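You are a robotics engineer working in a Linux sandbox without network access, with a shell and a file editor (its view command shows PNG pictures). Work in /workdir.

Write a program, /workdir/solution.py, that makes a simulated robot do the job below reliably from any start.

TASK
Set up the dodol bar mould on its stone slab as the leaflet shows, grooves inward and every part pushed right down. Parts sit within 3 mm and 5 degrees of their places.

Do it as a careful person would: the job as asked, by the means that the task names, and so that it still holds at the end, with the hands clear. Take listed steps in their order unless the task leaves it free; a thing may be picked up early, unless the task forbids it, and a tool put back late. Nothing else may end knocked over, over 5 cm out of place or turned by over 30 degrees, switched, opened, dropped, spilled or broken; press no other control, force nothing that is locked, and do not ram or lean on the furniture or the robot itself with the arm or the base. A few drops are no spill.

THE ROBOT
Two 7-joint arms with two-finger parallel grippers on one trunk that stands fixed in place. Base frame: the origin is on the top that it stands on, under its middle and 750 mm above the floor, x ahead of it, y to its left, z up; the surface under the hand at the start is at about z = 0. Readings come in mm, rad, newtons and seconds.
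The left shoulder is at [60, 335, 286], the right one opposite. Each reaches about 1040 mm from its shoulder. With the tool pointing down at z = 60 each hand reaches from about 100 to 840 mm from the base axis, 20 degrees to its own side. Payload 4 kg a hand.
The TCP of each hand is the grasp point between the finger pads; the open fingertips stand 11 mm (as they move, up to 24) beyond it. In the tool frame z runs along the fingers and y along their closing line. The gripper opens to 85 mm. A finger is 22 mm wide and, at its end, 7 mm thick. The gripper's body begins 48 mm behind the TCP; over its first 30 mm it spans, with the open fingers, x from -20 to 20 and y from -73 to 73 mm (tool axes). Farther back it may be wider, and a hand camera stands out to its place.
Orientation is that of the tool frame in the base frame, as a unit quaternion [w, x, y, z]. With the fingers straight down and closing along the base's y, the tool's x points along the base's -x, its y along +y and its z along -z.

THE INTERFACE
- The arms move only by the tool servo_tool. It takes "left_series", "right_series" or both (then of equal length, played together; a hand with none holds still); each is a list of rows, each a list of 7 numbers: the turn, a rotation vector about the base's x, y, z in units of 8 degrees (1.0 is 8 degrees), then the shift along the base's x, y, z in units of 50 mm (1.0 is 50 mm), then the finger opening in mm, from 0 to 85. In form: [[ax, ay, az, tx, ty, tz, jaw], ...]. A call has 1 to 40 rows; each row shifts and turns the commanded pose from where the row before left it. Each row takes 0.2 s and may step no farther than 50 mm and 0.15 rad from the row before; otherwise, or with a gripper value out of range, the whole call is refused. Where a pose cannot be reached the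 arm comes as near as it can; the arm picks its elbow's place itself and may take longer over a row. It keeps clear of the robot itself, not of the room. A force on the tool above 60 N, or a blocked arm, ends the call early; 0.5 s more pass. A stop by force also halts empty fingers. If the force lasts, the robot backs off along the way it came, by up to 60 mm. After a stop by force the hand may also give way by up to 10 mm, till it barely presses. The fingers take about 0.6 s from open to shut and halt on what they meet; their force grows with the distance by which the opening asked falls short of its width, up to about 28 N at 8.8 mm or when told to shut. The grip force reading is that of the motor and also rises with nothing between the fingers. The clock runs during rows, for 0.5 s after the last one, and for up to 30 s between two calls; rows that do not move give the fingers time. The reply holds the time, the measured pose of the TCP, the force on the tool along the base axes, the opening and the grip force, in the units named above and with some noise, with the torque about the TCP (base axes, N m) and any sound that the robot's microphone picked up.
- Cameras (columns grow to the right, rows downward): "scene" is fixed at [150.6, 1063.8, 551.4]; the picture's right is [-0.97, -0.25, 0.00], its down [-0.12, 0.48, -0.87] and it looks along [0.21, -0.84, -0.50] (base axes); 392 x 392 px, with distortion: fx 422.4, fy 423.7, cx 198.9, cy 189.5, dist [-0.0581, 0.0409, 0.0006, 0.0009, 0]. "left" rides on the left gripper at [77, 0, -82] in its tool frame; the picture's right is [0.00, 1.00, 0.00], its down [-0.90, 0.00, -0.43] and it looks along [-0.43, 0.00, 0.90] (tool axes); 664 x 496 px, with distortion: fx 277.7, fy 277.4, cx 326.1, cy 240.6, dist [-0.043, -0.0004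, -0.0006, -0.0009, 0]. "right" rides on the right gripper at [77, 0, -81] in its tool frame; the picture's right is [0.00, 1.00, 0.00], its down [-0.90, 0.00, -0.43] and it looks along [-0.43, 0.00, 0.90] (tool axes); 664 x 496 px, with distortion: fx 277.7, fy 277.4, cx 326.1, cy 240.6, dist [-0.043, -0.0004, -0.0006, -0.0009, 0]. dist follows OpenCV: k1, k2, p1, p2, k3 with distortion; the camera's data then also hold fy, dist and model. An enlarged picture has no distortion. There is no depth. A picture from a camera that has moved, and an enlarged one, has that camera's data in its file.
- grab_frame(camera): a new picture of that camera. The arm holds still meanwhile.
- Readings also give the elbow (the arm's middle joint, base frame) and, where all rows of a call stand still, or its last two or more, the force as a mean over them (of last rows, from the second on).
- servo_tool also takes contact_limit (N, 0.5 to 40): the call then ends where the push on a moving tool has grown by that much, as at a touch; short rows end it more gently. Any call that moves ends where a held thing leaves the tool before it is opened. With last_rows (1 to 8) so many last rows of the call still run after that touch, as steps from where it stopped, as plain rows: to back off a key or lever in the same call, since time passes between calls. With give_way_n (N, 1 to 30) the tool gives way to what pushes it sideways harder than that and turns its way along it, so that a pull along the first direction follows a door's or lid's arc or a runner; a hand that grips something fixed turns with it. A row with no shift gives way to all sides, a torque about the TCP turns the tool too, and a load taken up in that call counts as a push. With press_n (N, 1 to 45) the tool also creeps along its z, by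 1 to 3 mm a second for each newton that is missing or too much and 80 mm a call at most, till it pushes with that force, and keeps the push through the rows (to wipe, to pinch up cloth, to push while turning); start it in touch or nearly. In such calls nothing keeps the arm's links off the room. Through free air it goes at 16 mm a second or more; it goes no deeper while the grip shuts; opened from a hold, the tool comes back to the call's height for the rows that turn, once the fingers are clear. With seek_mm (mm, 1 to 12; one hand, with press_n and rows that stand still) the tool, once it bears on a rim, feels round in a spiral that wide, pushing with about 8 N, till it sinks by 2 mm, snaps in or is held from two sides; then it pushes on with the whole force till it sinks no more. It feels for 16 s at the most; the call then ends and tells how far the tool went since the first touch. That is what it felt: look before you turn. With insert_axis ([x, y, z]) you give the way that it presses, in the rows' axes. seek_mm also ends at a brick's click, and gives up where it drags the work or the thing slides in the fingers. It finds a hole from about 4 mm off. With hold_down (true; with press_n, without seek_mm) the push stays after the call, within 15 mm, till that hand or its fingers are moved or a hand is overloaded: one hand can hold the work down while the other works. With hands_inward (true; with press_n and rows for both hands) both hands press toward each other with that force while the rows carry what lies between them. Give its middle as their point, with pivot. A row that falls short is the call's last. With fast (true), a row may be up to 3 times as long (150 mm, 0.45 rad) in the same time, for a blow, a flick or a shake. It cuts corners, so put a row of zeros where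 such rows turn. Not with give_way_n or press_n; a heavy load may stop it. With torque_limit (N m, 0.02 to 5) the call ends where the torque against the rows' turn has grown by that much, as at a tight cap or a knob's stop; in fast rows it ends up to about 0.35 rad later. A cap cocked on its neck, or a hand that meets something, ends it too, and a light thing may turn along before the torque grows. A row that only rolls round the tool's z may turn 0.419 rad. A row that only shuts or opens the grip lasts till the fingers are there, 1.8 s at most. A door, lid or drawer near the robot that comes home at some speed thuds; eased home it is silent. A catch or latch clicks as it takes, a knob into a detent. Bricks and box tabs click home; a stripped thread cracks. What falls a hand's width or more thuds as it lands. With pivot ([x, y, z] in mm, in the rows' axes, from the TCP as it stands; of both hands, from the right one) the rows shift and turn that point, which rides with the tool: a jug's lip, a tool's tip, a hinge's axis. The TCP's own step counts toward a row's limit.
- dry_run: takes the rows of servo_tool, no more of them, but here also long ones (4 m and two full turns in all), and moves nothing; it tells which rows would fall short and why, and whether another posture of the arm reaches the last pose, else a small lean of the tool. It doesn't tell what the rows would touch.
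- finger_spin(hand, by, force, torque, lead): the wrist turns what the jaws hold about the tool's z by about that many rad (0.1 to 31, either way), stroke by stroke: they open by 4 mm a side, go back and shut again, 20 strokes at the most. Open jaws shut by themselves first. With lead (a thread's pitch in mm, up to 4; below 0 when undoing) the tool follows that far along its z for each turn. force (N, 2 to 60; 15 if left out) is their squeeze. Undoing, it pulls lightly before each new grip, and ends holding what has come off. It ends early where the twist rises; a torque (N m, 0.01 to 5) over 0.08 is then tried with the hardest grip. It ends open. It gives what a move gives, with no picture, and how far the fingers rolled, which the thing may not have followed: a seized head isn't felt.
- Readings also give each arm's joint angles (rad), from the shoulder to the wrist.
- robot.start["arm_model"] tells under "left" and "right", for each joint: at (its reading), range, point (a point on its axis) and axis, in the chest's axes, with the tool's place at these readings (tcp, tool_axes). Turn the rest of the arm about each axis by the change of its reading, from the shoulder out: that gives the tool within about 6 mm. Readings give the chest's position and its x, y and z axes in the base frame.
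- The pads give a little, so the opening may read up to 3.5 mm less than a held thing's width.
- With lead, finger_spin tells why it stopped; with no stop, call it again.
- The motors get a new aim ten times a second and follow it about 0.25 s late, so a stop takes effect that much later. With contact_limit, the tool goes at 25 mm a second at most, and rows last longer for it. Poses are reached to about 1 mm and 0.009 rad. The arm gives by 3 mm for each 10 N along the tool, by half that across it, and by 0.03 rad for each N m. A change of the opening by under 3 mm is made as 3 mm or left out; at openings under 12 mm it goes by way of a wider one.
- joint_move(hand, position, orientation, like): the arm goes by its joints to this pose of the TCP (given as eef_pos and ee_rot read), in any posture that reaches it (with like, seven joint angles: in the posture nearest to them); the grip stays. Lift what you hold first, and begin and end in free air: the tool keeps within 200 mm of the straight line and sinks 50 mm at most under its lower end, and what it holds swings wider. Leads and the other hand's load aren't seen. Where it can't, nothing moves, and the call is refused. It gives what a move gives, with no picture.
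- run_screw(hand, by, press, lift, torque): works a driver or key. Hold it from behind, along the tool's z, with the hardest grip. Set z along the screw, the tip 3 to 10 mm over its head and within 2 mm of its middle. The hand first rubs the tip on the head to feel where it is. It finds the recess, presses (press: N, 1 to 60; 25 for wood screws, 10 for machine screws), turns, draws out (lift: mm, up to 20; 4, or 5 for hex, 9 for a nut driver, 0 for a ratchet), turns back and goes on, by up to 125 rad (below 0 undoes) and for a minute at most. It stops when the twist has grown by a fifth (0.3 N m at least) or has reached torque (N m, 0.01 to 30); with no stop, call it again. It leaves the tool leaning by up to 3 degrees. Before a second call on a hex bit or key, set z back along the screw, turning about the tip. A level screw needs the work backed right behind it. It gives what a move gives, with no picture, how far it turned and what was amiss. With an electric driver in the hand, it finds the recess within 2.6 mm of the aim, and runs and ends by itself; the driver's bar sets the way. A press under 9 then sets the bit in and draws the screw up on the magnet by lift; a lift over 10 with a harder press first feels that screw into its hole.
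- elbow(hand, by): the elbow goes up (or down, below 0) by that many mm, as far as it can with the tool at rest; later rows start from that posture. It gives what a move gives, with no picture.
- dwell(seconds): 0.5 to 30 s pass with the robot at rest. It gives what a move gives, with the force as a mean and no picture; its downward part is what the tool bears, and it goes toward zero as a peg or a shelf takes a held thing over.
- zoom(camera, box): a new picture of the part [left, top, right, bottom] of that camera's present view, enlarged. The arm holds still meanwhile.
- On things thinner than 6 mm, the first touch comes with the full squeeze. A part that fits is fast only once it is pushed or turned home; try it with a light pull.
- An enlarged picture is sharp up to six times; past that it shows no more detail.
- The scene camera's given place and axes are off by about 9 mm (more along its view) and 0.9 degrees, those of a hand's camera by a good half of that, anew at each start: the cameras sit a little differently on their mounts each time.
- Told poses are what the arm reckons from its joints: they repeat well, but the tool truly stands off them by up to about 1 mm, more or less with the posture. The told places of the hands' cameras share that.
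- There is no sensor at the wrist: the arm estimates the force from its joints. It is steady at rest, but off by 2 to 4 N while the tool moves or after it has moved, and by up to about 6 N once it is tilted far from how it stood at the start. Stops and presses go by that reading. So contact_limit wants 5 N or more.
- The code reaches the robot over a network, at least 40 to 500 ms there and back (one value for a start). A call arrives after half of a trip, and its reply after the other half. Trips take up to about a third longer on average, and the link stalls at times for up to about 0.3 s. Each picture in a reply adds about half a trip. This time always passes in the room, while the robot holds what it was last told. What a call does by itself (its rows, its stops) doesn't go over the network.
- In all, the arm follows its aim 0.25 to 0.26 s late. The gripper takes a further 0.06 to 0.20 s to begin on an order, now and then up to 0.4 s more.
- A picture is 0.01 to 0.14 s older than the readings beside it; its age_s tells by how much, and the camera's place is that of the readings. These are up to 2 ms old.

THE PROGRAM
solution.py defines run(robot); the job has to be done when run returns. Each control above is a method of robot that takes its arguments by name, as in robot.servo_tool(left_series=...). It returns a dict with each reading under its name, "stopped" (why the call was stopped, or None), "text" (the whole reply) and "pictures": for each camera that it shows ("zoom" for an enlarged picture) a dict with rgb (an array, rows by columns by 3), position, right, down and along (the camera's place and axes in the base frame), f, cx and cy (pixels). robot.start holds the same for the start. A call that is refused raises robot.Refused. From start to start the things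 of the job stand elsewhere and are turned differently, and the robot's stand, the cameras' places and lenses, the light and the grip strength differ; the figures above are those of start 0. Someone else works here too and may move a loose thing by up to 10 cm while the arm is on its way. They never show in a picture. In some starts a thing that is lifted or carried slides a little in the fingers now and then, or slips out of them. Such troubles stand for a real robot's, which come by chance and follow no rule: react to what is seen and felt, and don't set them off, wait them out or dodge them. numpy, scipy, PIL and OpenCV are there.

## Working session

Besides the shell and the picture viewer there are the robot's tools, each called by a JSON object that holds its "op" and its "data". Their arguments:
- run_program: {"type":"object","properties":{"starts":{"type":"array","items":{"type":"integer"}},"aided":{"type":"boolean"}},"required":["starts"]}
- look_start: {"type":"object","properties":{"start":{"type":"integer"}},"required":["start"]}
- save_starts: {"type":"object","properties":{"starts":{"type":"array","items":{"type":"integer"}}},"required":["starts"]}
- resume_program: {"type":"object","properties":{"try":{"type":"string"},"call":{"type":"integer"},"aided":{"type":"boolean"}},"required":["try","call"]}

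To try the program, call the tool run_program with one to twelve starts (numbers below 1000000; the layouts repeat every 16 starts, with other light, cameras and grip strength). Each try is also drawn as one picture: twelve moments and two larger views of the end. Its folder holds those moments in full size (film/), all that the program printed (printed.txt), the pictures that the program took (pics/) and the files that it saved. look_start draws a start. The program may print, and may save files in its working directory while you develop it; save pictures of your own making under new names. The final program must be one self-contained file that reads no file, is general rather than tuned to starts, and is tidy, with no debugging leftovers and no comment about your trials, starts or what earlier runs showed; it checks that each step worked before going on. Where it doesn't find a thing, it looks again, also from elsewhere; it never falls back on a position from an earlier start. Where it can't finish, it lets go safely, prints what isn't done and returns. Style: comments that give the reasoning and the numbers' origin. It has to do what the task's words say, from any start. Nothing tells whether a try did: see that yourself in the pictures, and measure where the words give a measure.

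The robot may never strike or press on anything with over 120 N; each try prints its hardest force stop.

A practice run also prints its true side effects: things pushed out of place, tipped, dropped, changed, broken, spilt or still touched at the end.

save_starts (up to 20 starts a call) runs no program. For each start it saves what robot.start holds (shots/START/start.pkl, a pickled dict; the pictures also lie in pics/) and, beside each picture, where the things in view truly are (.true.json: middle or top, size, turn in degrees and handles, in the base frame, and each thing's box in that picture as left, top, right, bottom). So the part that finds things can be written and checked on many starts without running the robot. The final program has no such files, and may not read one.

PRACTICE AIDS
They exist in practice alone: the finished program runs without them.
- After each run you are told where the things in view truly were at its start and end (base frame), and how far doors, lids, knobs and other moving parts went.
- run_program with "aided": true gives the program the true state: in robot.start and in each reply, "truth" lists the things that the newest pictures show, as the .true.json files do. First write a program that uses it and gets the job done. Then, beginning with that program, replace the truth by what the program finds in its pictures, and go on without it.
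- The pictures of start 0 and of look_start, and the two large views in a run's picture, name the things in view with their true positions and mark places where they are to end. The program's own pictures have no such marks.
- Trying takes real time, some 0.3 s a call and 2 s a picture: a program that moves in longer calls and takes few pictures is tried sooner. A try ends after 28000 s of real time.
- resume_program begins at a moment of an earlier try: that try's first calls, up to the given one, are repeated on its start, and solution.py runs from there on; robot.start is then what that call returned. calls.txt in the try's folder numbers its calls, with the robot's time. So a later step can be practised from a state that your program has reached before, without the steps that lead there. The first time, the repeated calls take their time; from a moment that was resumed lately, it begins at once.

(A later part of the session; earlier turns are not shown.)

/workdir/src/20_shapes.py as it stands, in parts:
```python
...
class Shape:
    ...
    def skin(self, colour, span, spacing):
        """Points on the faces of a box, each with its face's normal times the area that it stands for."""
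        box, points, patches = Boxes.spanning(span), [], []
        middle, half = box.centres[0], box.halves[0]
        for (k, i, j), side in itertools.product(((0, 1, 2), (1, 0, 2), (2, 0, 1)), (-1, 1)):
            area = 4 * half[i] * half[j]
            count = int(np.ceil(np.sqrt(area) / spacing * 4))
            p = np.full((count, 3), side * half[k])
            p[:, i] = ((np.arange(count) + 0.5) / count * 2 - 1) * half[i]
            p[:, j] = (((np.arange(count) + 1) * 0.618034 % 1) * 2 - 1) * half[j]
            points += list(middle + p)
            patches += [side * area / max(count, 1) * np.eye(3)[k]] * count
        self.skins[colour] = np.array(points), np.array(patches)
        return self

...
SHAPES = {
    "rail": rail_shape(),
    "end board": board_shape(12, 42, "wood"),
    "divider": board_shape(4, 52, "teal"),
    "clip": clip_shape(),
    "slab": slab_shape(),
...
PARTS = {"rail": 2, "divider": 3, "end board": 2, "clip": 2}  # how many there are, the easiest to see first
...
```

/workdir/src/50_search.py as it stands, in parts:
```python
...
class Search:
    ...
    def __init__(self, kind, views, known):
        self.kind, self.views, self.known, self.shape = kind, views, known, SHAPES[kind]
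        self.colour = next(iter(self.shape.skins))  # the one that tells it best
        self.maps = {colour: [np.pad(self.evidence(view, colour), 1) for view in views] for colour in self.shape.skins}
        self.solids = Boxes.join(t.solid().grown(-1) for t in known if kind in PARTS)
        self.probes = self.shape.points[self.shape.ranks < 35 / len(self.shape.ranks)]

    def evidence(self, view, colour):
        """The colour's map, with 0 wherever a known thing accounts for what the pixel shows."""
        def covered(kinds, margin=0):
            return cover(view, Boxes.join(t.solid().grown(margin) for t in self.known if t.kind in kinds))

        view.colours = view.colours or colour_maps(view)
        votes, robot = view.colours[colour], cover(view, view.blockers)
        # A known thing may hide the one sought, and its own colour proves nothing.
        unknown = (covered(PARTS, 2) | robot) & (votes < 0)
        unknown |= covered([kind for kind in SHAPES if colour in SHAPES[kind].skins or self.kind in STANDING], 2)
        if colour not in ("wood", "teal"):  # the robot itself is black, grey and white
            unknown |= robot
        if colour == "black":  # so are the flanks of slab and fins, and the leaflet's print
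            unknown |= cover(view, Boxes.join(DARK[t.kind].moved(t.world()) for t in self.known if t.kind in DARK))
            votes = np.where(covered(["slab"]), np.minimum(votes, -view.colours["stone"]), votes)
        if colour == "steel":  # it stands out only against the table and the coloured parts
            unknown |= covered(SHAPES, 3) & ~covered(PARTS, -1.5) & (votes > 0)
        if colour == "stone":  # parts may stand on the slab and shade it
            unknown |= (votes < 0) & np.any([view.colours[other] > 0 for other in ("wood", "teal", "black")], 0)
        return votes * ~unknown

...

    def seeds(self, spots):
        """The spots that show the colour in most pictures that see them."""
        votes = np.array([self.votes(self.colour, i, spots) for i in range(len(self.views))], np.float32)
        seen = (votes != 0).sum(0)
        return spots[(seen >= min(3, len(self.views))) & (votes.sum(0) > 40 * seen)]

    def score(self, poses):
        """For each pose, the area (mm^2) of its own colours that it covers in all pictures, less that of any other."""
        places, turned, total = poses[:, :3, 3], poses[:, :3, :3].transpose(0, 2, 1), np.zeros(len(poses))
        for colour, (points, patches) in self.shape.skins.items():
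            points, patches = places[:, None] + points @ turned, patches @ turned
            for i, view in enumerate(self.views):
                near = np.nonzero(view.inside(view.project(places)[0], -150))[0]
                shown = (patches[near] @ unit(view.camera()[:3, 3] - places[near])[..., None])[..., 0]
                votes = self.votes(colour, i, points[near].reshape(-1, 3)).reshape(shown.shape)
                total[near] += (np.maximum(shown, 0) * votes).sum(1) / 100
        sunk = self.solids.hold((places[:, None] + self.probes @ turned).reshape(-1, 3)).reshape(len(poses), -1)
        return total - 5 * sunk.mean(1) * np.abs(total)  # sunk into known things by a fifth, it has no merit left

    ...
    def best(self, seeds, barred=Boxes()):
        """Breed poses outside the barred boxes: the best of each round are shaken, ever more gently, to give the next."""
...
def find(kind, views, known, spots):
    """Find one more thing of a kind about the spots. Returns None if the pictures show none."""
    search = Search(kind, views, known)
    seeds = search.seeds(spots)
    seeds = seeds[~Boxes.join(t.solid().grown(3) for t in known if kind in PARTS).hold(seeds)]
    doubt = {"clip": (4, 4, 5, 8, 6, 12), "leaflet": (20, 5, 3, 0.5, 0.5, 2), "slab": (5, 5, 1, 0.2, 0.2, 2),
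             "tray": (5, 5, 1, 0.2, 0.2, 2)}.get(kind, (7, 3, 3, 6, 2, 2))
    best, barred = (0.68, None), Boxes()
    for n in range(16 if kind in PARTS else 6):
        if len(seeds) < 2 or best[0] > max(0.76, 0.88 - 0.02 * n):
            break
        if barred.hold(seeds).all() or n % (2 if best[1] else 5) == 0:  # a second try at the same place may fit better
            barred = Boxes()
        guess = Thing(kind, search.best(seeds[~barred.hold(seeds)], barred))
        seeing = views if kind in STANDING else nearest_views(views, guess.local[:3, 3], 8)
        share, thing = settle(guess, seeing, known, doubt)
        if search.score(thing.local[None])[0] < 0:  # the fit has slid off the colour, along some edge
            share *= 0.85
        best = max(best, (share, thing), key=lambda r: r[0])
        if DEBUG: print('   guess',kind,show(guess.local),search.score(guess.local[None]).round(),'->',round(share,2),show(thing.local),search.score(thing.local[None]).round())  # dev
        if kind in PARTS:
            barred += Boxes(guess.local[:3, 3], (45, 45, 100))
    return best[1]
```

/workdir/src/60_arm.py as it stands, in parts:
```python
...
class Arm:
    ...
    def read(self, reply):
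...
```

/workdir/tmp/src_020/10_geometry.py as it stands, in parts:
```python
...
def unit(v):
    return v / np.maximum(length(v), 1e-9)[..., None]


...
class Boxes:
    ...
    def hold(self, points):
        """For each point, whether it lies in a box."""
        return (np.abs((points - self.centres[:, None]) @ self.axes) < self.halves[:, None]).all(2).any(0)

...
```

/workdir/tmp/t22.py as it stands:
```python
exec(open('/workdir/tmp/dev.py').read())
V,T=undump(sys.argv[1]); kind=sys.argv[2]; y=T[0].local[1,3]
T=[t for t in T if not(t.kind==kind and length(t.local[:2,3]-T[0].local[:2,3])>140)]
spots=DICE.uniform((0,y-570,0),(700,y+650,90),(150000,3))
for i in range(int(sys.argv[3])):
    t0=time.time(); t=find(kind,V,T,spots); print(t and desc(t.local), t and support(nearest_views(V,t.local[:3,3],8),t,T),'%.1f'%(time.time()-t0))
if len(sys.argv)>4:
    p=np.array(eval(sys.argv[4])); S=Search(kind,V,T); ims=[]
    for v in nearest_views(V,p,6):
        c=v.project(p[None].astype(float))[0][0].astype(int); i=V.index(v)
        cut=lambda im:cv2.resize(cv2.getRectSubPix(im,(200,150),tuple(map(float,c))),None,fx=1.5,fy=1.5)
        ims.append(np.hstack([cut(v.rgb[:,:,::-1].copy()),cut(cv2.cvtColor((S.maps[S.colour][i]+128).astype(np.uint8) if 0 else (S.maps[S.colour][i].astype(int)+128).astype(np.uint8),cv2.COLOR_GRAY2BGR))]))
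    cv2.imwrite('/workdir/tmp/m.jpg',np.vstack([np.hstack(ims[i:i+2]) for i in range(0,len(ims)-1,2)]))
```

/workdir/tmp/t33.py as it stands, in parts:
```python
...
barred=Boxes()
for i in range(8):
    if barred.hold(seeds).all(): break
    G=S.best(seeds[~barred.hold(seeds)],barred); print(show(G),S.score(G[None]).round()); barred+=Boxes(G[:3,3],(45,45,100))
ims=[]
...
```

View /workdir/tmp/m.jpg

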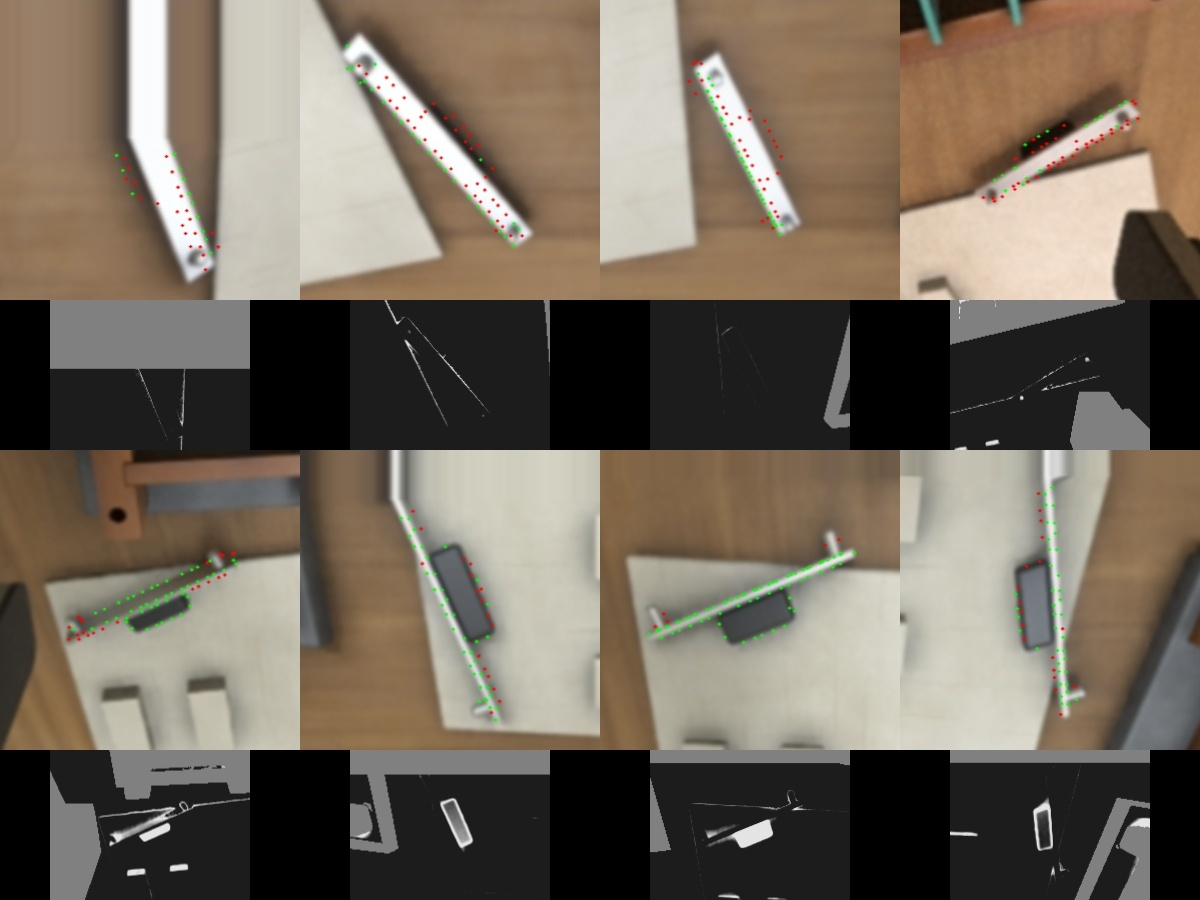

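```bash
cd /workdir; export OMP_NUM_THREADS=1; python - <<'E'
p='/workdir/src/50_search.py'; s=open(p).read()
s=s.replace('''            votes = np.where(covered(["slab"]), np.minimum(votes, -view.colours["stone"]), votes)
''','''            # A face of it that catches the light is as grey as the stone.
            votes = np.where(covered(["slab"]), np.minimum(votes, -view.colours["stone"]),
                             np.maximum(votes, np.minimum(view.colours["stone"], 30)))
''')
s=s.replace('''covered(SHAPES, 3) & ~covered(PARTS, -1.5) & (votes > 0)''','''covered(SHAPES, 3) & ~covered(PARTS, -1.5)''')
a=s.index('    def seeds(self'); b=s.index('    def score(self')
s=s[:a]+'''    def seeds(self, spots):
        """The spots that show one of the colours in most pictures that see them."""
        votes = np.array([[self.votes(colour, i, spots) for i in range(len(self.views))] for colour in self.maps], np.float32)
        seen = (votes != 0).sum(1)
        return spots[((seen >= min(3, len(self.views))) & (votes.sum(1) > 40 * seen)).any(0)]

'''+s[b:]
s=s.replace('''        self.colour = next(iter(self.shape.skins))  # the one that tells it best
''','')
s=s.replace('''        if barred.hold(seeds).all() or n % (2 if best[1] else 5) == 0:  # a second try at the same place may fit better
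''','''        if barred.hold(seeds).all():
''')
s=s.replace('''        if kind in PARTS:
            barred +=''','''        if kind in PARTS and (share < 0.5 or n % 3 == 2):  # a fair fit may get better at another try
            barred +=''')
open(p,'w').write(s)
p='/workdir/src/20_shapes.py'; s=open(p).read()
s=s.replace('''        self.skins[colour] = np.array(points), np.array(patches)
''','''        points, patches = np.array(points), np.array(patches)
        bare = ~self.core.hold(points + 2 * unit(patches))  # not where two of its boxes join
        self.skins[colour] = points[bare], patches[bare]
''')
open(p,'w').write(s)
E
sed -i 's/S.maps\[S.colour\]\[i\]/S.maps[os.environ.get("C") or next(iter(S.maps))][i]/g' tmp/t33.py tmp/t22.py
C=steel python tmp/t33.py runs/021_start70/d548_stock.pkl clip "(287,-41,17,35,0,180)" | head -7; cp tmp/m.jpg tmp/a.jpg;  python tmp/t33.py runs/021_start69/d602_stock.pkl clip "(374,137,16,-162,0,90)" | head -7;  python tmp/t33.py runs/021_start67/d660_stock.pkl clip "(502,-3,17,-103,0,180)" | head -7; python -c "
import cv2,numpy as np
a,b=cv2.imread('tmp/a.jpg'),cv2.imread('tmp/m.jpg'); cv2.imwrite('tmp/m.jpg',np.vstack([a[450:],b[450:]]))"
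```

```text
0.9933774834437086 [287.1 -40.9 18.2] y34.8 p-0.1 r-179.3 colour score [15850.14]
seeds 890 near 31
[680.7 -834.3 24.0] y-167.8 p-21.1 r-151.0 [14094.]
[679.0 -789.2 58.9] y43.4 p-3.2 r127.0 [6454.]
[633.8 -832.4 24.4] y-176.8 p-3.5 r-151.1 [10088.]
[402.7 -227.3 77.2] y91.4 p-5.7 r60.1 [3838.]
[287.5 -250.4 71.8] y-97.9 p0.0 r-167.8 [2881.]
0.9200620819489623 [373.8 138.1 15.8] y-161.8 p0.9 r93.8 colour score [6642.68]
seeds 531 near 22
[151.5 628.9 73.0] y-156.3 p-10.2 r121.2 [14599.]
[159.3 582.7 95.4] y19.2 p1.8 r-120.5 [11783.]
[615.1 -656.9 51.7] y1.0 p2.3 r147.8 [12188.]
[105.2 617.5 78.0] y-159.5 p-22.3 r105.0 [9456.]
[626.2 -611.7 74.2] y66.7 p11.6 r121.4 [5121.]
0.9640718562874252 [502.9 -3.0 17.2] y-102.8 p0.2 r-177.4 colour score [16922.98]
seeds 715 near 46
[678.7 -810.4 66.3] y79.9 p4.1 r114.3 [6931.]
[633.5 -792.0 73.3] y179.5 p-0.9 r-148.1 [6427.]
[503.9 -2.1 15.8] y-102.6 p2.3 r-169.5 [17470.]
[440.1 -205.2 71.2] y-94.1 p0.9 r112.1 [3830.]
[306.8 -206.2 45.9] y-85.6 p3.2 r2.0 [3880.]
```

View /workdir/tmp/m.jpg

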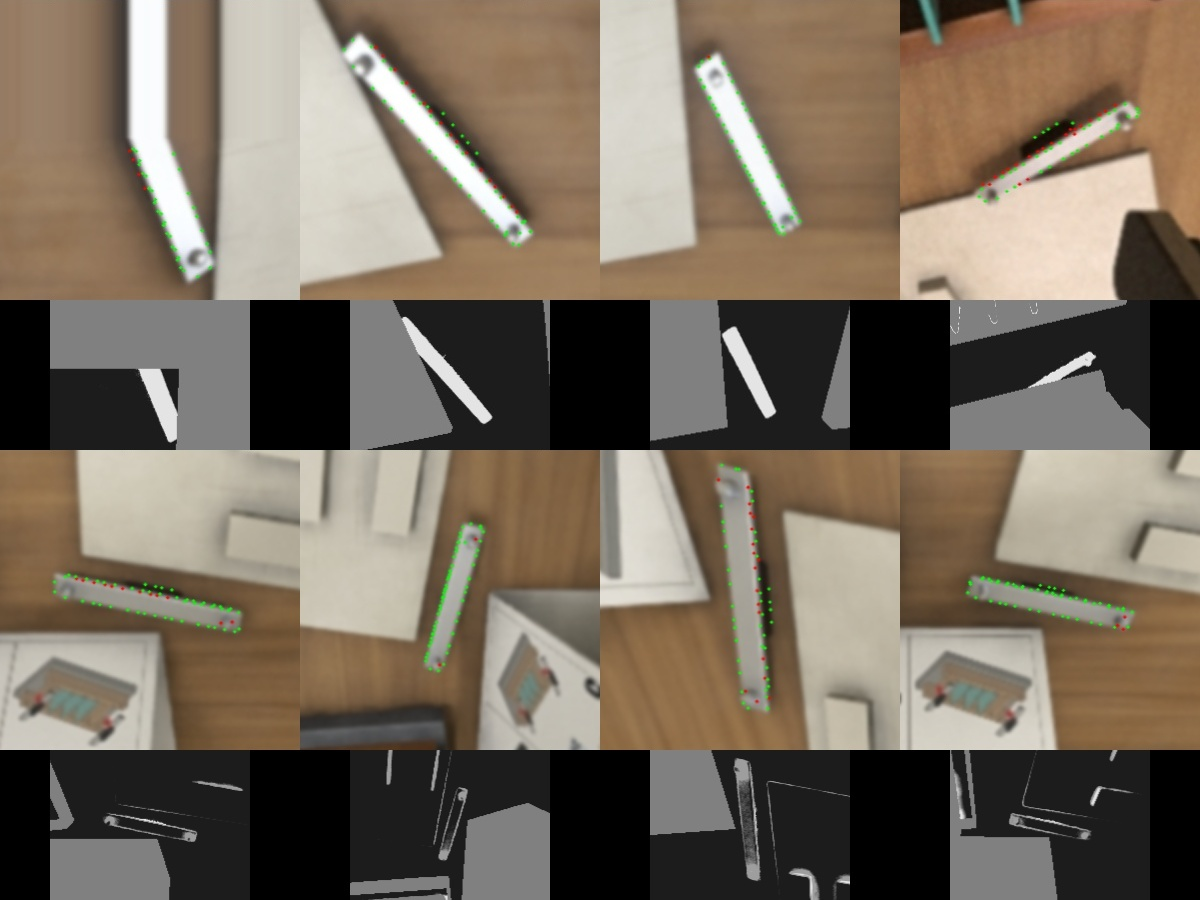

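```bash
cd /workdir && wc -l src/*.py && cat src/50_search.py
```

```text
    21 src/01_dev.py
   151 src/10_geometry.py
   229 src/20_shapes.py
    62 src/30_kinematics.py
   209 src/40_vision.py
   234 src/50_search.py
   168 src/60_arm.py
   380 src/70_bench.py
   303 src/80_plan.py
   361 src/90_job.py
  2118 total
# ---------------------------------------------------------------------------
# Finding: a thing is where its outline covers its own colour in all pictures.
# ---------------------------------------------------------------------------
def ramp(values, zero, one):
    return np.clip((values - zero) / (one - zero), 0, 1)


def tints(rgb):
    """Redness, yellowness and brightness, as logarithms, so that shade and colour cast only add to them."""
    r, g, b = np.moveaxis(np.log(rgb + 8), -1, 0)
    return np.stack([r - g - 0.37 * (g - b), g - b, g])  # 0.37: the slope along which the table's grain varies


def table_tints(view, span):
    """The table's tints between two values of y, which stand for the picture's colour cast; None if too little shows."""
    spots = np.stack(np.meshgrid(np.arange(60, 500, 10), np.arange(*span, 10), 0), -1).reshape(-1, 3)
    pixels = view.project(spots)[0]
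    red, yellow, bright = tints(view.sample(view.smooth, pixels[None])[0])
    wooden = view.inside(pixels) & (red > 0.02) & (yellow > 0.16) & (bright > 4.2)
    return np.median([red[wooden], yellow[wooden], bright[wooden]], 1) if wooden.sum() > 120 else None


def colour_maps(view):
    """How well each pixel fits each material, from -100 to 100. The bounds lie midway between the materials."""
    red, yellow, bright = tints(view.smooth) - view.table[:, None, None].astype(np.float32)
    not_blue = ramp(yellow, -0.5, -0.42)
    grey = ramp(red, -0.03, -0.07) * ramp(red, -0.26, -0.2) * ramp(yellow, -0.04, -0.12) * not_blue
    pale = bright + 2 * (yellow + 0.28)  # the boards are a warm white, the stone a cool grey
    wood = ramp(red, 0.03, 0.07)
    maps = {
        "wood": wood,
        "teal": ramp(red, -0.17, -0.25) * not_blue,
        "black": grey * ramp(bright, 0.1, -0.25),
        "steel": grey,  # it mirrors what is round it, so it may be of any brightness
        "stone": grey * ramp(pale, 0.35, 0.2) * ramp(bright, -0.55, -0.35),
        "white": grey * ramp(pale, 0.1, 0.3),
        "other": np.maximum(wood, ramp(yellow, -0.1, -0.18)),
        "wall": ramp(red, -0.025, -0.05) * ramp(yellow, -0.14, -0.08),
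    }
    return {name: (200 * share - 100).astype(np.int8) for name, share in maps.items()}


def cover(view, boxes):
    """The pixels that the boxes cover."""
    mask = np.zeros(view.size[::-1], np.uint8)
    corners, along = boxes.corners(), np.linspace(0, 1, 7)[:, None]
    ends = np.array([(i, i | bit) for i in range(8) for bit in (1, 2, 4) if not i & bit])
    frames = corners[:, ends[:, 0], None] * (1 - along) + corners[:, ends[:, 1], None] * along
    for pixels, depth in zip(*view.project(frames.reshape(-1, 84, 3))):
        if (depth > 15).sum() > 2:
            cv2.fillConvexPoly(mask, cv2.convexHull(pixels[depth > 15].round().astype(np.int32)), 1)
    return mask > 0


class Search:
    """A hunt for one kind of thing among the pixels that no known thing accounts for."""

    def __init__(self, kind, views, known):
        self.kind, self.views, self.known, self.shape = kind, views, known, SHAPES[kind]
        self.maps = {colour: [np.pad(self.evidence(view, colour), 1) for view in views] for colour in self.shape.skins}
        self.solids = Boxes.join(t.solid().grown(-1) for t in known if kind in PARTS)
        self.probes = self.shape.points[self.shape.ranks < 35 / len(self.shape.ranks)]

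    def evidence(self, view, colour):
        """The colour's map, with 0 wherever a known thing accounts for what the pixel shows."""
        def covered(kinds, margin=0):
            return cover(view, Boxes.join(t.solid().grown(margin) for t in self.known if t.kind in kinds))

        view.colours = view.colours or colour_maps(view)
        votes, robot = view.colours[colour], cover(view, view.blockers)
        # A known thing may hide the one sought, and its own colour proves nothing.
        unknown = (covered(PARTS, 2) | robot) & (votes < 0)
        unknown |= covered([kind for kind in SHAPES if colour in SHAPES[kind].skins or self.kind in STANDING], 2)
        if colour not in ("wood", "teal"):  # the robot itself is black, grey and white
            unknown |= robot
        if colour == "black":  # so are the flanks of slab and fins, and the leaflet's print
            unknown |= cover(view, Boxes.join(DARK[t.kind].moved(t.world()) for t in self.known if t.kind in DARK))
            # A face of it that catches the light is as grey as the stone.
            votes = np.where(covered(["slab"]), np.minimum(votes, -view.colours["stone"]),
                             np.maximum(votes, np.minimum(view.colours["stone"], 30)))
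        if colour == "steel":  # it stands out only against the table and the coloured parts
            unknown |= covered(SHAPES, 3) & ~covered(PARTS, -1.5)
        if colour == "stone":  # parts may stand on the slab and shade it
            unknown |= (votes < 0) & np.any([view.colours[other] > 0 for other in ("wood", "teal", "black")], 0)
        return votes * ~unknown

    def votes(self, colour, i, points):
        pixels, votes = self.views[i].project(points)[0] + 1.5, self.maps[colour][i]
        rows, columns = votes.shape  # the maps have a border of zeros
        return votes[pixels[:, 1].clip(0, rows - 1).astype(int), pixels[:, 0].clip(0, columns - 1).astype(int)]

    def seeds(self, spots):
        """The spots that show one of the colours in most pictures that see them."""
        votes = np.array([[self.votes(colour, i, spots) for i in range(len(self.views))] for colour in self.maps], np.float32)
        seen = (votes != 0).sum(1)
        return spots[((seen >= min(3, len(self.views))) & (votes.sum(1) > 40 * seen)).any(0)]

    def score(self, poses):
        """For each pose, the area (mm^2) of its own colours that it covers in all pictures, less that of any other."""
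        places, turned, total = poses[:, :3, 3], poses[:, :3, :3].transpose(0, 2, 1), np.zeros(len(poses))
        for colour, (points, patches) in self.shape.skins.items():
            points, patches = places[:, None] + points @ turned, patches @ turned
            for i, view in enumerate(self.views):
                near = np.nonzero(view.inside(view.project(places)[0], -150))[0]
                shown = (patches[near] @ unit(view.camera()[:3, 3] - places[near])[..., None])[..., 0]
                votes = self.votes(colour, i, points[near].reshape(-1, 3)).reshape(shown.shape)
                total[near] += (np.maximum(shown, 0) * votes).sum(1) / 100
        sunk = self.solids.hold((places[:, None] + self.probes @ turned).reshape(-1, 3)).reshape(len(poses), -1)
        return total - 5 * sunk.mean(1) * np.abs(total)  # sunk into known things by a fifth, it has no merit left

    def scatter(self, seeds, count):
        """Random poses about the seeds; parts mostly stand or lie on a long face."""
        angles = DICE.uniform(-180, 180, (count, 3))
        poses = np.tile(np.eye(4), (count, 1, 1))
        poses[:, :3, 3] = seeds[DICE.integers(len(seeds), size=count)]
        if self.kind in STANDING:
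            poses[:, 2, 3], angles[:, 1:] = 0, 0
        else:
            resting = np.arange(count) % 5 > 0
            angles[resting, 1:] = angles[resting, 1:].round(-1) % 20 * [0, 9]
        poses[:, :3, :3] = Rotation.from_euler("ZYX", angles, degrees=True).as_matrix()
        return poses @ STANDING.get(self.kind, np.eye(4))

    def shaken(self, poses, size):
        """Each pose shifted by about size mm, and turned so that its edges move as far."""
        count, half = len(poses), self.shape.half
        size = size * DICE.uniform(0.2, 1.3, (count, 1))
        steps, turns = DICE.normal(size=(2, count, 3)) * size * (DICE.random((2, count, 3)) < 0.6)
        poses = poses.copy()
        if self.kind in STANDING:
            poses[:, :2, 3] += steps[:, :2]
            poses[:, :3, :3] = Rotation.from_rotvec(turns * Z / half[0]).as_matrix() @ poses[:, :3, :3]
        else:
            turns /= [max(half[1:]), half[0], half[0]]
            turns[::5, 0] = DICE.uniform(-np.pi, np.pi, len(turns[::5]))  # the outline changes little with the roll
            poses[:, :3, :3] = poses[:, :3, :3] @ Rotation.from_rotvec(turns).as_matrix()
            poses[:, :3, 3] += steps
            poses[:, 2, 3] = np.maximum(poses[:, 2, 3], -(poses[:, 2, :3] @ self.probes.T).min(1) - 2)
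        return poses

    def best(self, seeds, barred=Boxes()):
        """Breed poses outside the barred boxes: the best of each round are shaken, ever more gently, to give the next."""
        poses = self.scatter(seeds, 900)
        scores = self.score(poses)
        for size in np.geomspace(0.17, 0.015, 14) * self.shape.half.max() + 1:
            keep = np.argsort(-scores)[:16]
            young = self.shaken(np.repeat(poses[keep], 10, 0), size)
            young = young[~barred.hold(young[:, :3, 3])]
            poses, scores = np.r_[poses[keep], young], np.r_[scores[keep], self.score(young)]
        return poses[scores.argmax()]


def lookalikes(kind, T):
    """The poses that the coloured outline can hardly tell from T, though the edges can."""
    if kind in STANDING:
        return [T]
    level = turn(Z, heading(T[:3, 0]))
    if kind == "clip":  # only its grip is black; the strip may lie on any side of that, or the grip under the strip
        grips = [shift(*carry(T, 8 * Z)) @ level] + [T @ shift(z=8)] * int(abs(T[2, 0]) > 0.2)
        return [*(grip @ turn(X, angle) @ shift(z=-8) for grip in grips for angle in (0, 90, -90, 180)),
                T @ shift(z=-3) @ turn(X, 180) @ shift(z=3)]
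    level = shift(*T[:3, 3]) @ level @ turn(X, 90 * (abs(T[2, 1]) > abs(T[2, 2])))
    return [T, level] + ([T @ turn(Z, 180), level @ turn(Z, 180)] if kind == "rail" else [])


def nearest_views(views, place, count):
    """The views that show a place, the nearest first."""
    seeing = [v for v in views if v.inside(v.project(place[None])[0], -40)[0]
              and not v.blockers.hides(place[None], v.camera()[:3, 3])[0]]
    return sorted(seeing, key=lambda v: length(v.camera()[:3, 3] - place))[:count]


def at_rest(part, solids):
    """Whether a part is borne up: however it tips, its middle can't sink by 4 mm without meeting something."""
    T, sunk = part.world(), min(solids.gap(part.solid(), 1), 0) - 0.3
    arms = np.maximum(part.shape.half[[1, 0, 0]], part.shape.half[[2, 2, 1]])
    tips = [np.zeros(3), *(s * mm * np.eye(3)[k] / arms[k] for k in range(3) for s in (-1, 1) for mm in (3, 5, 8))]
    return all(solids.gap(part.shape.solid.moved(raised(T @ pose(axes=rodrigues(tip)), -4)), 1) < sunk for tip in tips)


def settle(guess, views, known, doubt, rounds=10):
    """Fit a thing from ever new starts about a guess and about the best fit so far. Returns (support, thing)."""
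    kind, solids = guess.kind, Boxes.join(t.solid() for t in known) + TABLE
    floors = Boxes.join(t.solid() for t in known if t.kind in ("tray", "slab")) + TABLE
    reaches = (20, 10, 4, 1.5) if kind in STANDING else (6, 3, 1.5)

    def attempt(T, throw):
        for _ in range(10 * (kind in PARTS)):  # its shadow makes a dark part seem lower than it can be
            if floors.gap(guess.shape.solid.moved(T), 1) < -1:
                T = raised(T, 1.5)
        thing = Thing(kind, thrown(T, doubt) if throw else T)
        fit(views, [thing], {thing: doubt}, reaches, known, {thing: T})
        share, count = support(views, thing, known)
        if kind in PARTS and share > 0.4:  # it can't be sunk into anything, and is hardly afloat
            sunk = solids.gap(thing.solid()) < -4 or solids.hold(thing.local[None, :3, 3])[0]
            share *= 0 if sunk else 1 if at_rest(thing, solids) else 0.85
        return share * min(1, count / 100), thing

    best = 0, guess
    for n in range(rounds):
        starts = lookalikes(kind, (best[1] if n % 2 else guess).local)
        best = max(best, *(attempt(T, n > 1) for T in starts), key=lambda r: r[0])
        if best[0] > 0.93 - 0.01 * n or kind in PARTS and n > 2 and best[0] < 0.5:
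            break
    if kind == "rail":
        best = max(best, attempt(best[1].local @ turn(Z, 180), False), key=lambda r: r[0])
    return best


def find(kind, views, known, spots):
    """Find one more thing of a kind about the spots. Returns None if the pictures show none."""
    search = Search(kind, views, known)
    seeds = search.seeds(spots)
    seeds = seeds[~Boxes.join(t.solid().grown(3) for t in known if kind in PARTS).hold(seeds)]
    doubt = {"clip": (4, 4, 5, 8, 6, 12), "leaflet": (20, 5, 3, 0.5, 0.5, 2), "slab": (5, 5, 1, 0.2, 0.2, 2),
             "tray": (5, 5, 1, 0.2, 0.2, 2)}.get(kind, (7, 3, 3, 6, 2, 2))
    best, barred = (0.68, None), Boxes()
    for n in range(16 if kind in PARTS else 6):
        if len(seeds) < 2 or best[0] > max(0.76, 0.88 - 0.02 * n):
            break
        if barred.hold(seeds).all():
            barred = Boxes()
        guess = Thing(kind, search.best(seeds[~barred.hold(seeds)], barred))
        seeing = views if kind in STANDING else nearest_views(views, guess.local[:3, 3], 8)
        share, thing = settle(guess, seeing, known, doubt)
        if search.score(thing.local[None])[0] < 0:  # the fit has slid off the colour, along some edge
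            share *= 0.85
        best = max(best, (share, thing), key=lambda r: r[0])
        if DEBUG: print('   guess',kind,show(guess.local),search.score(guess.local[None]).round(),'->',round(share,2),show(thing.local),search.score(thing.local[None]).round())  # dev
        if kind in PARTS and (share < 0.5 or n % 3 == 2):  # a fair fit may get better at another try
            barred += Boxes(guess.local[:3, 3], (45, 45, 100))
    return best[1]
```

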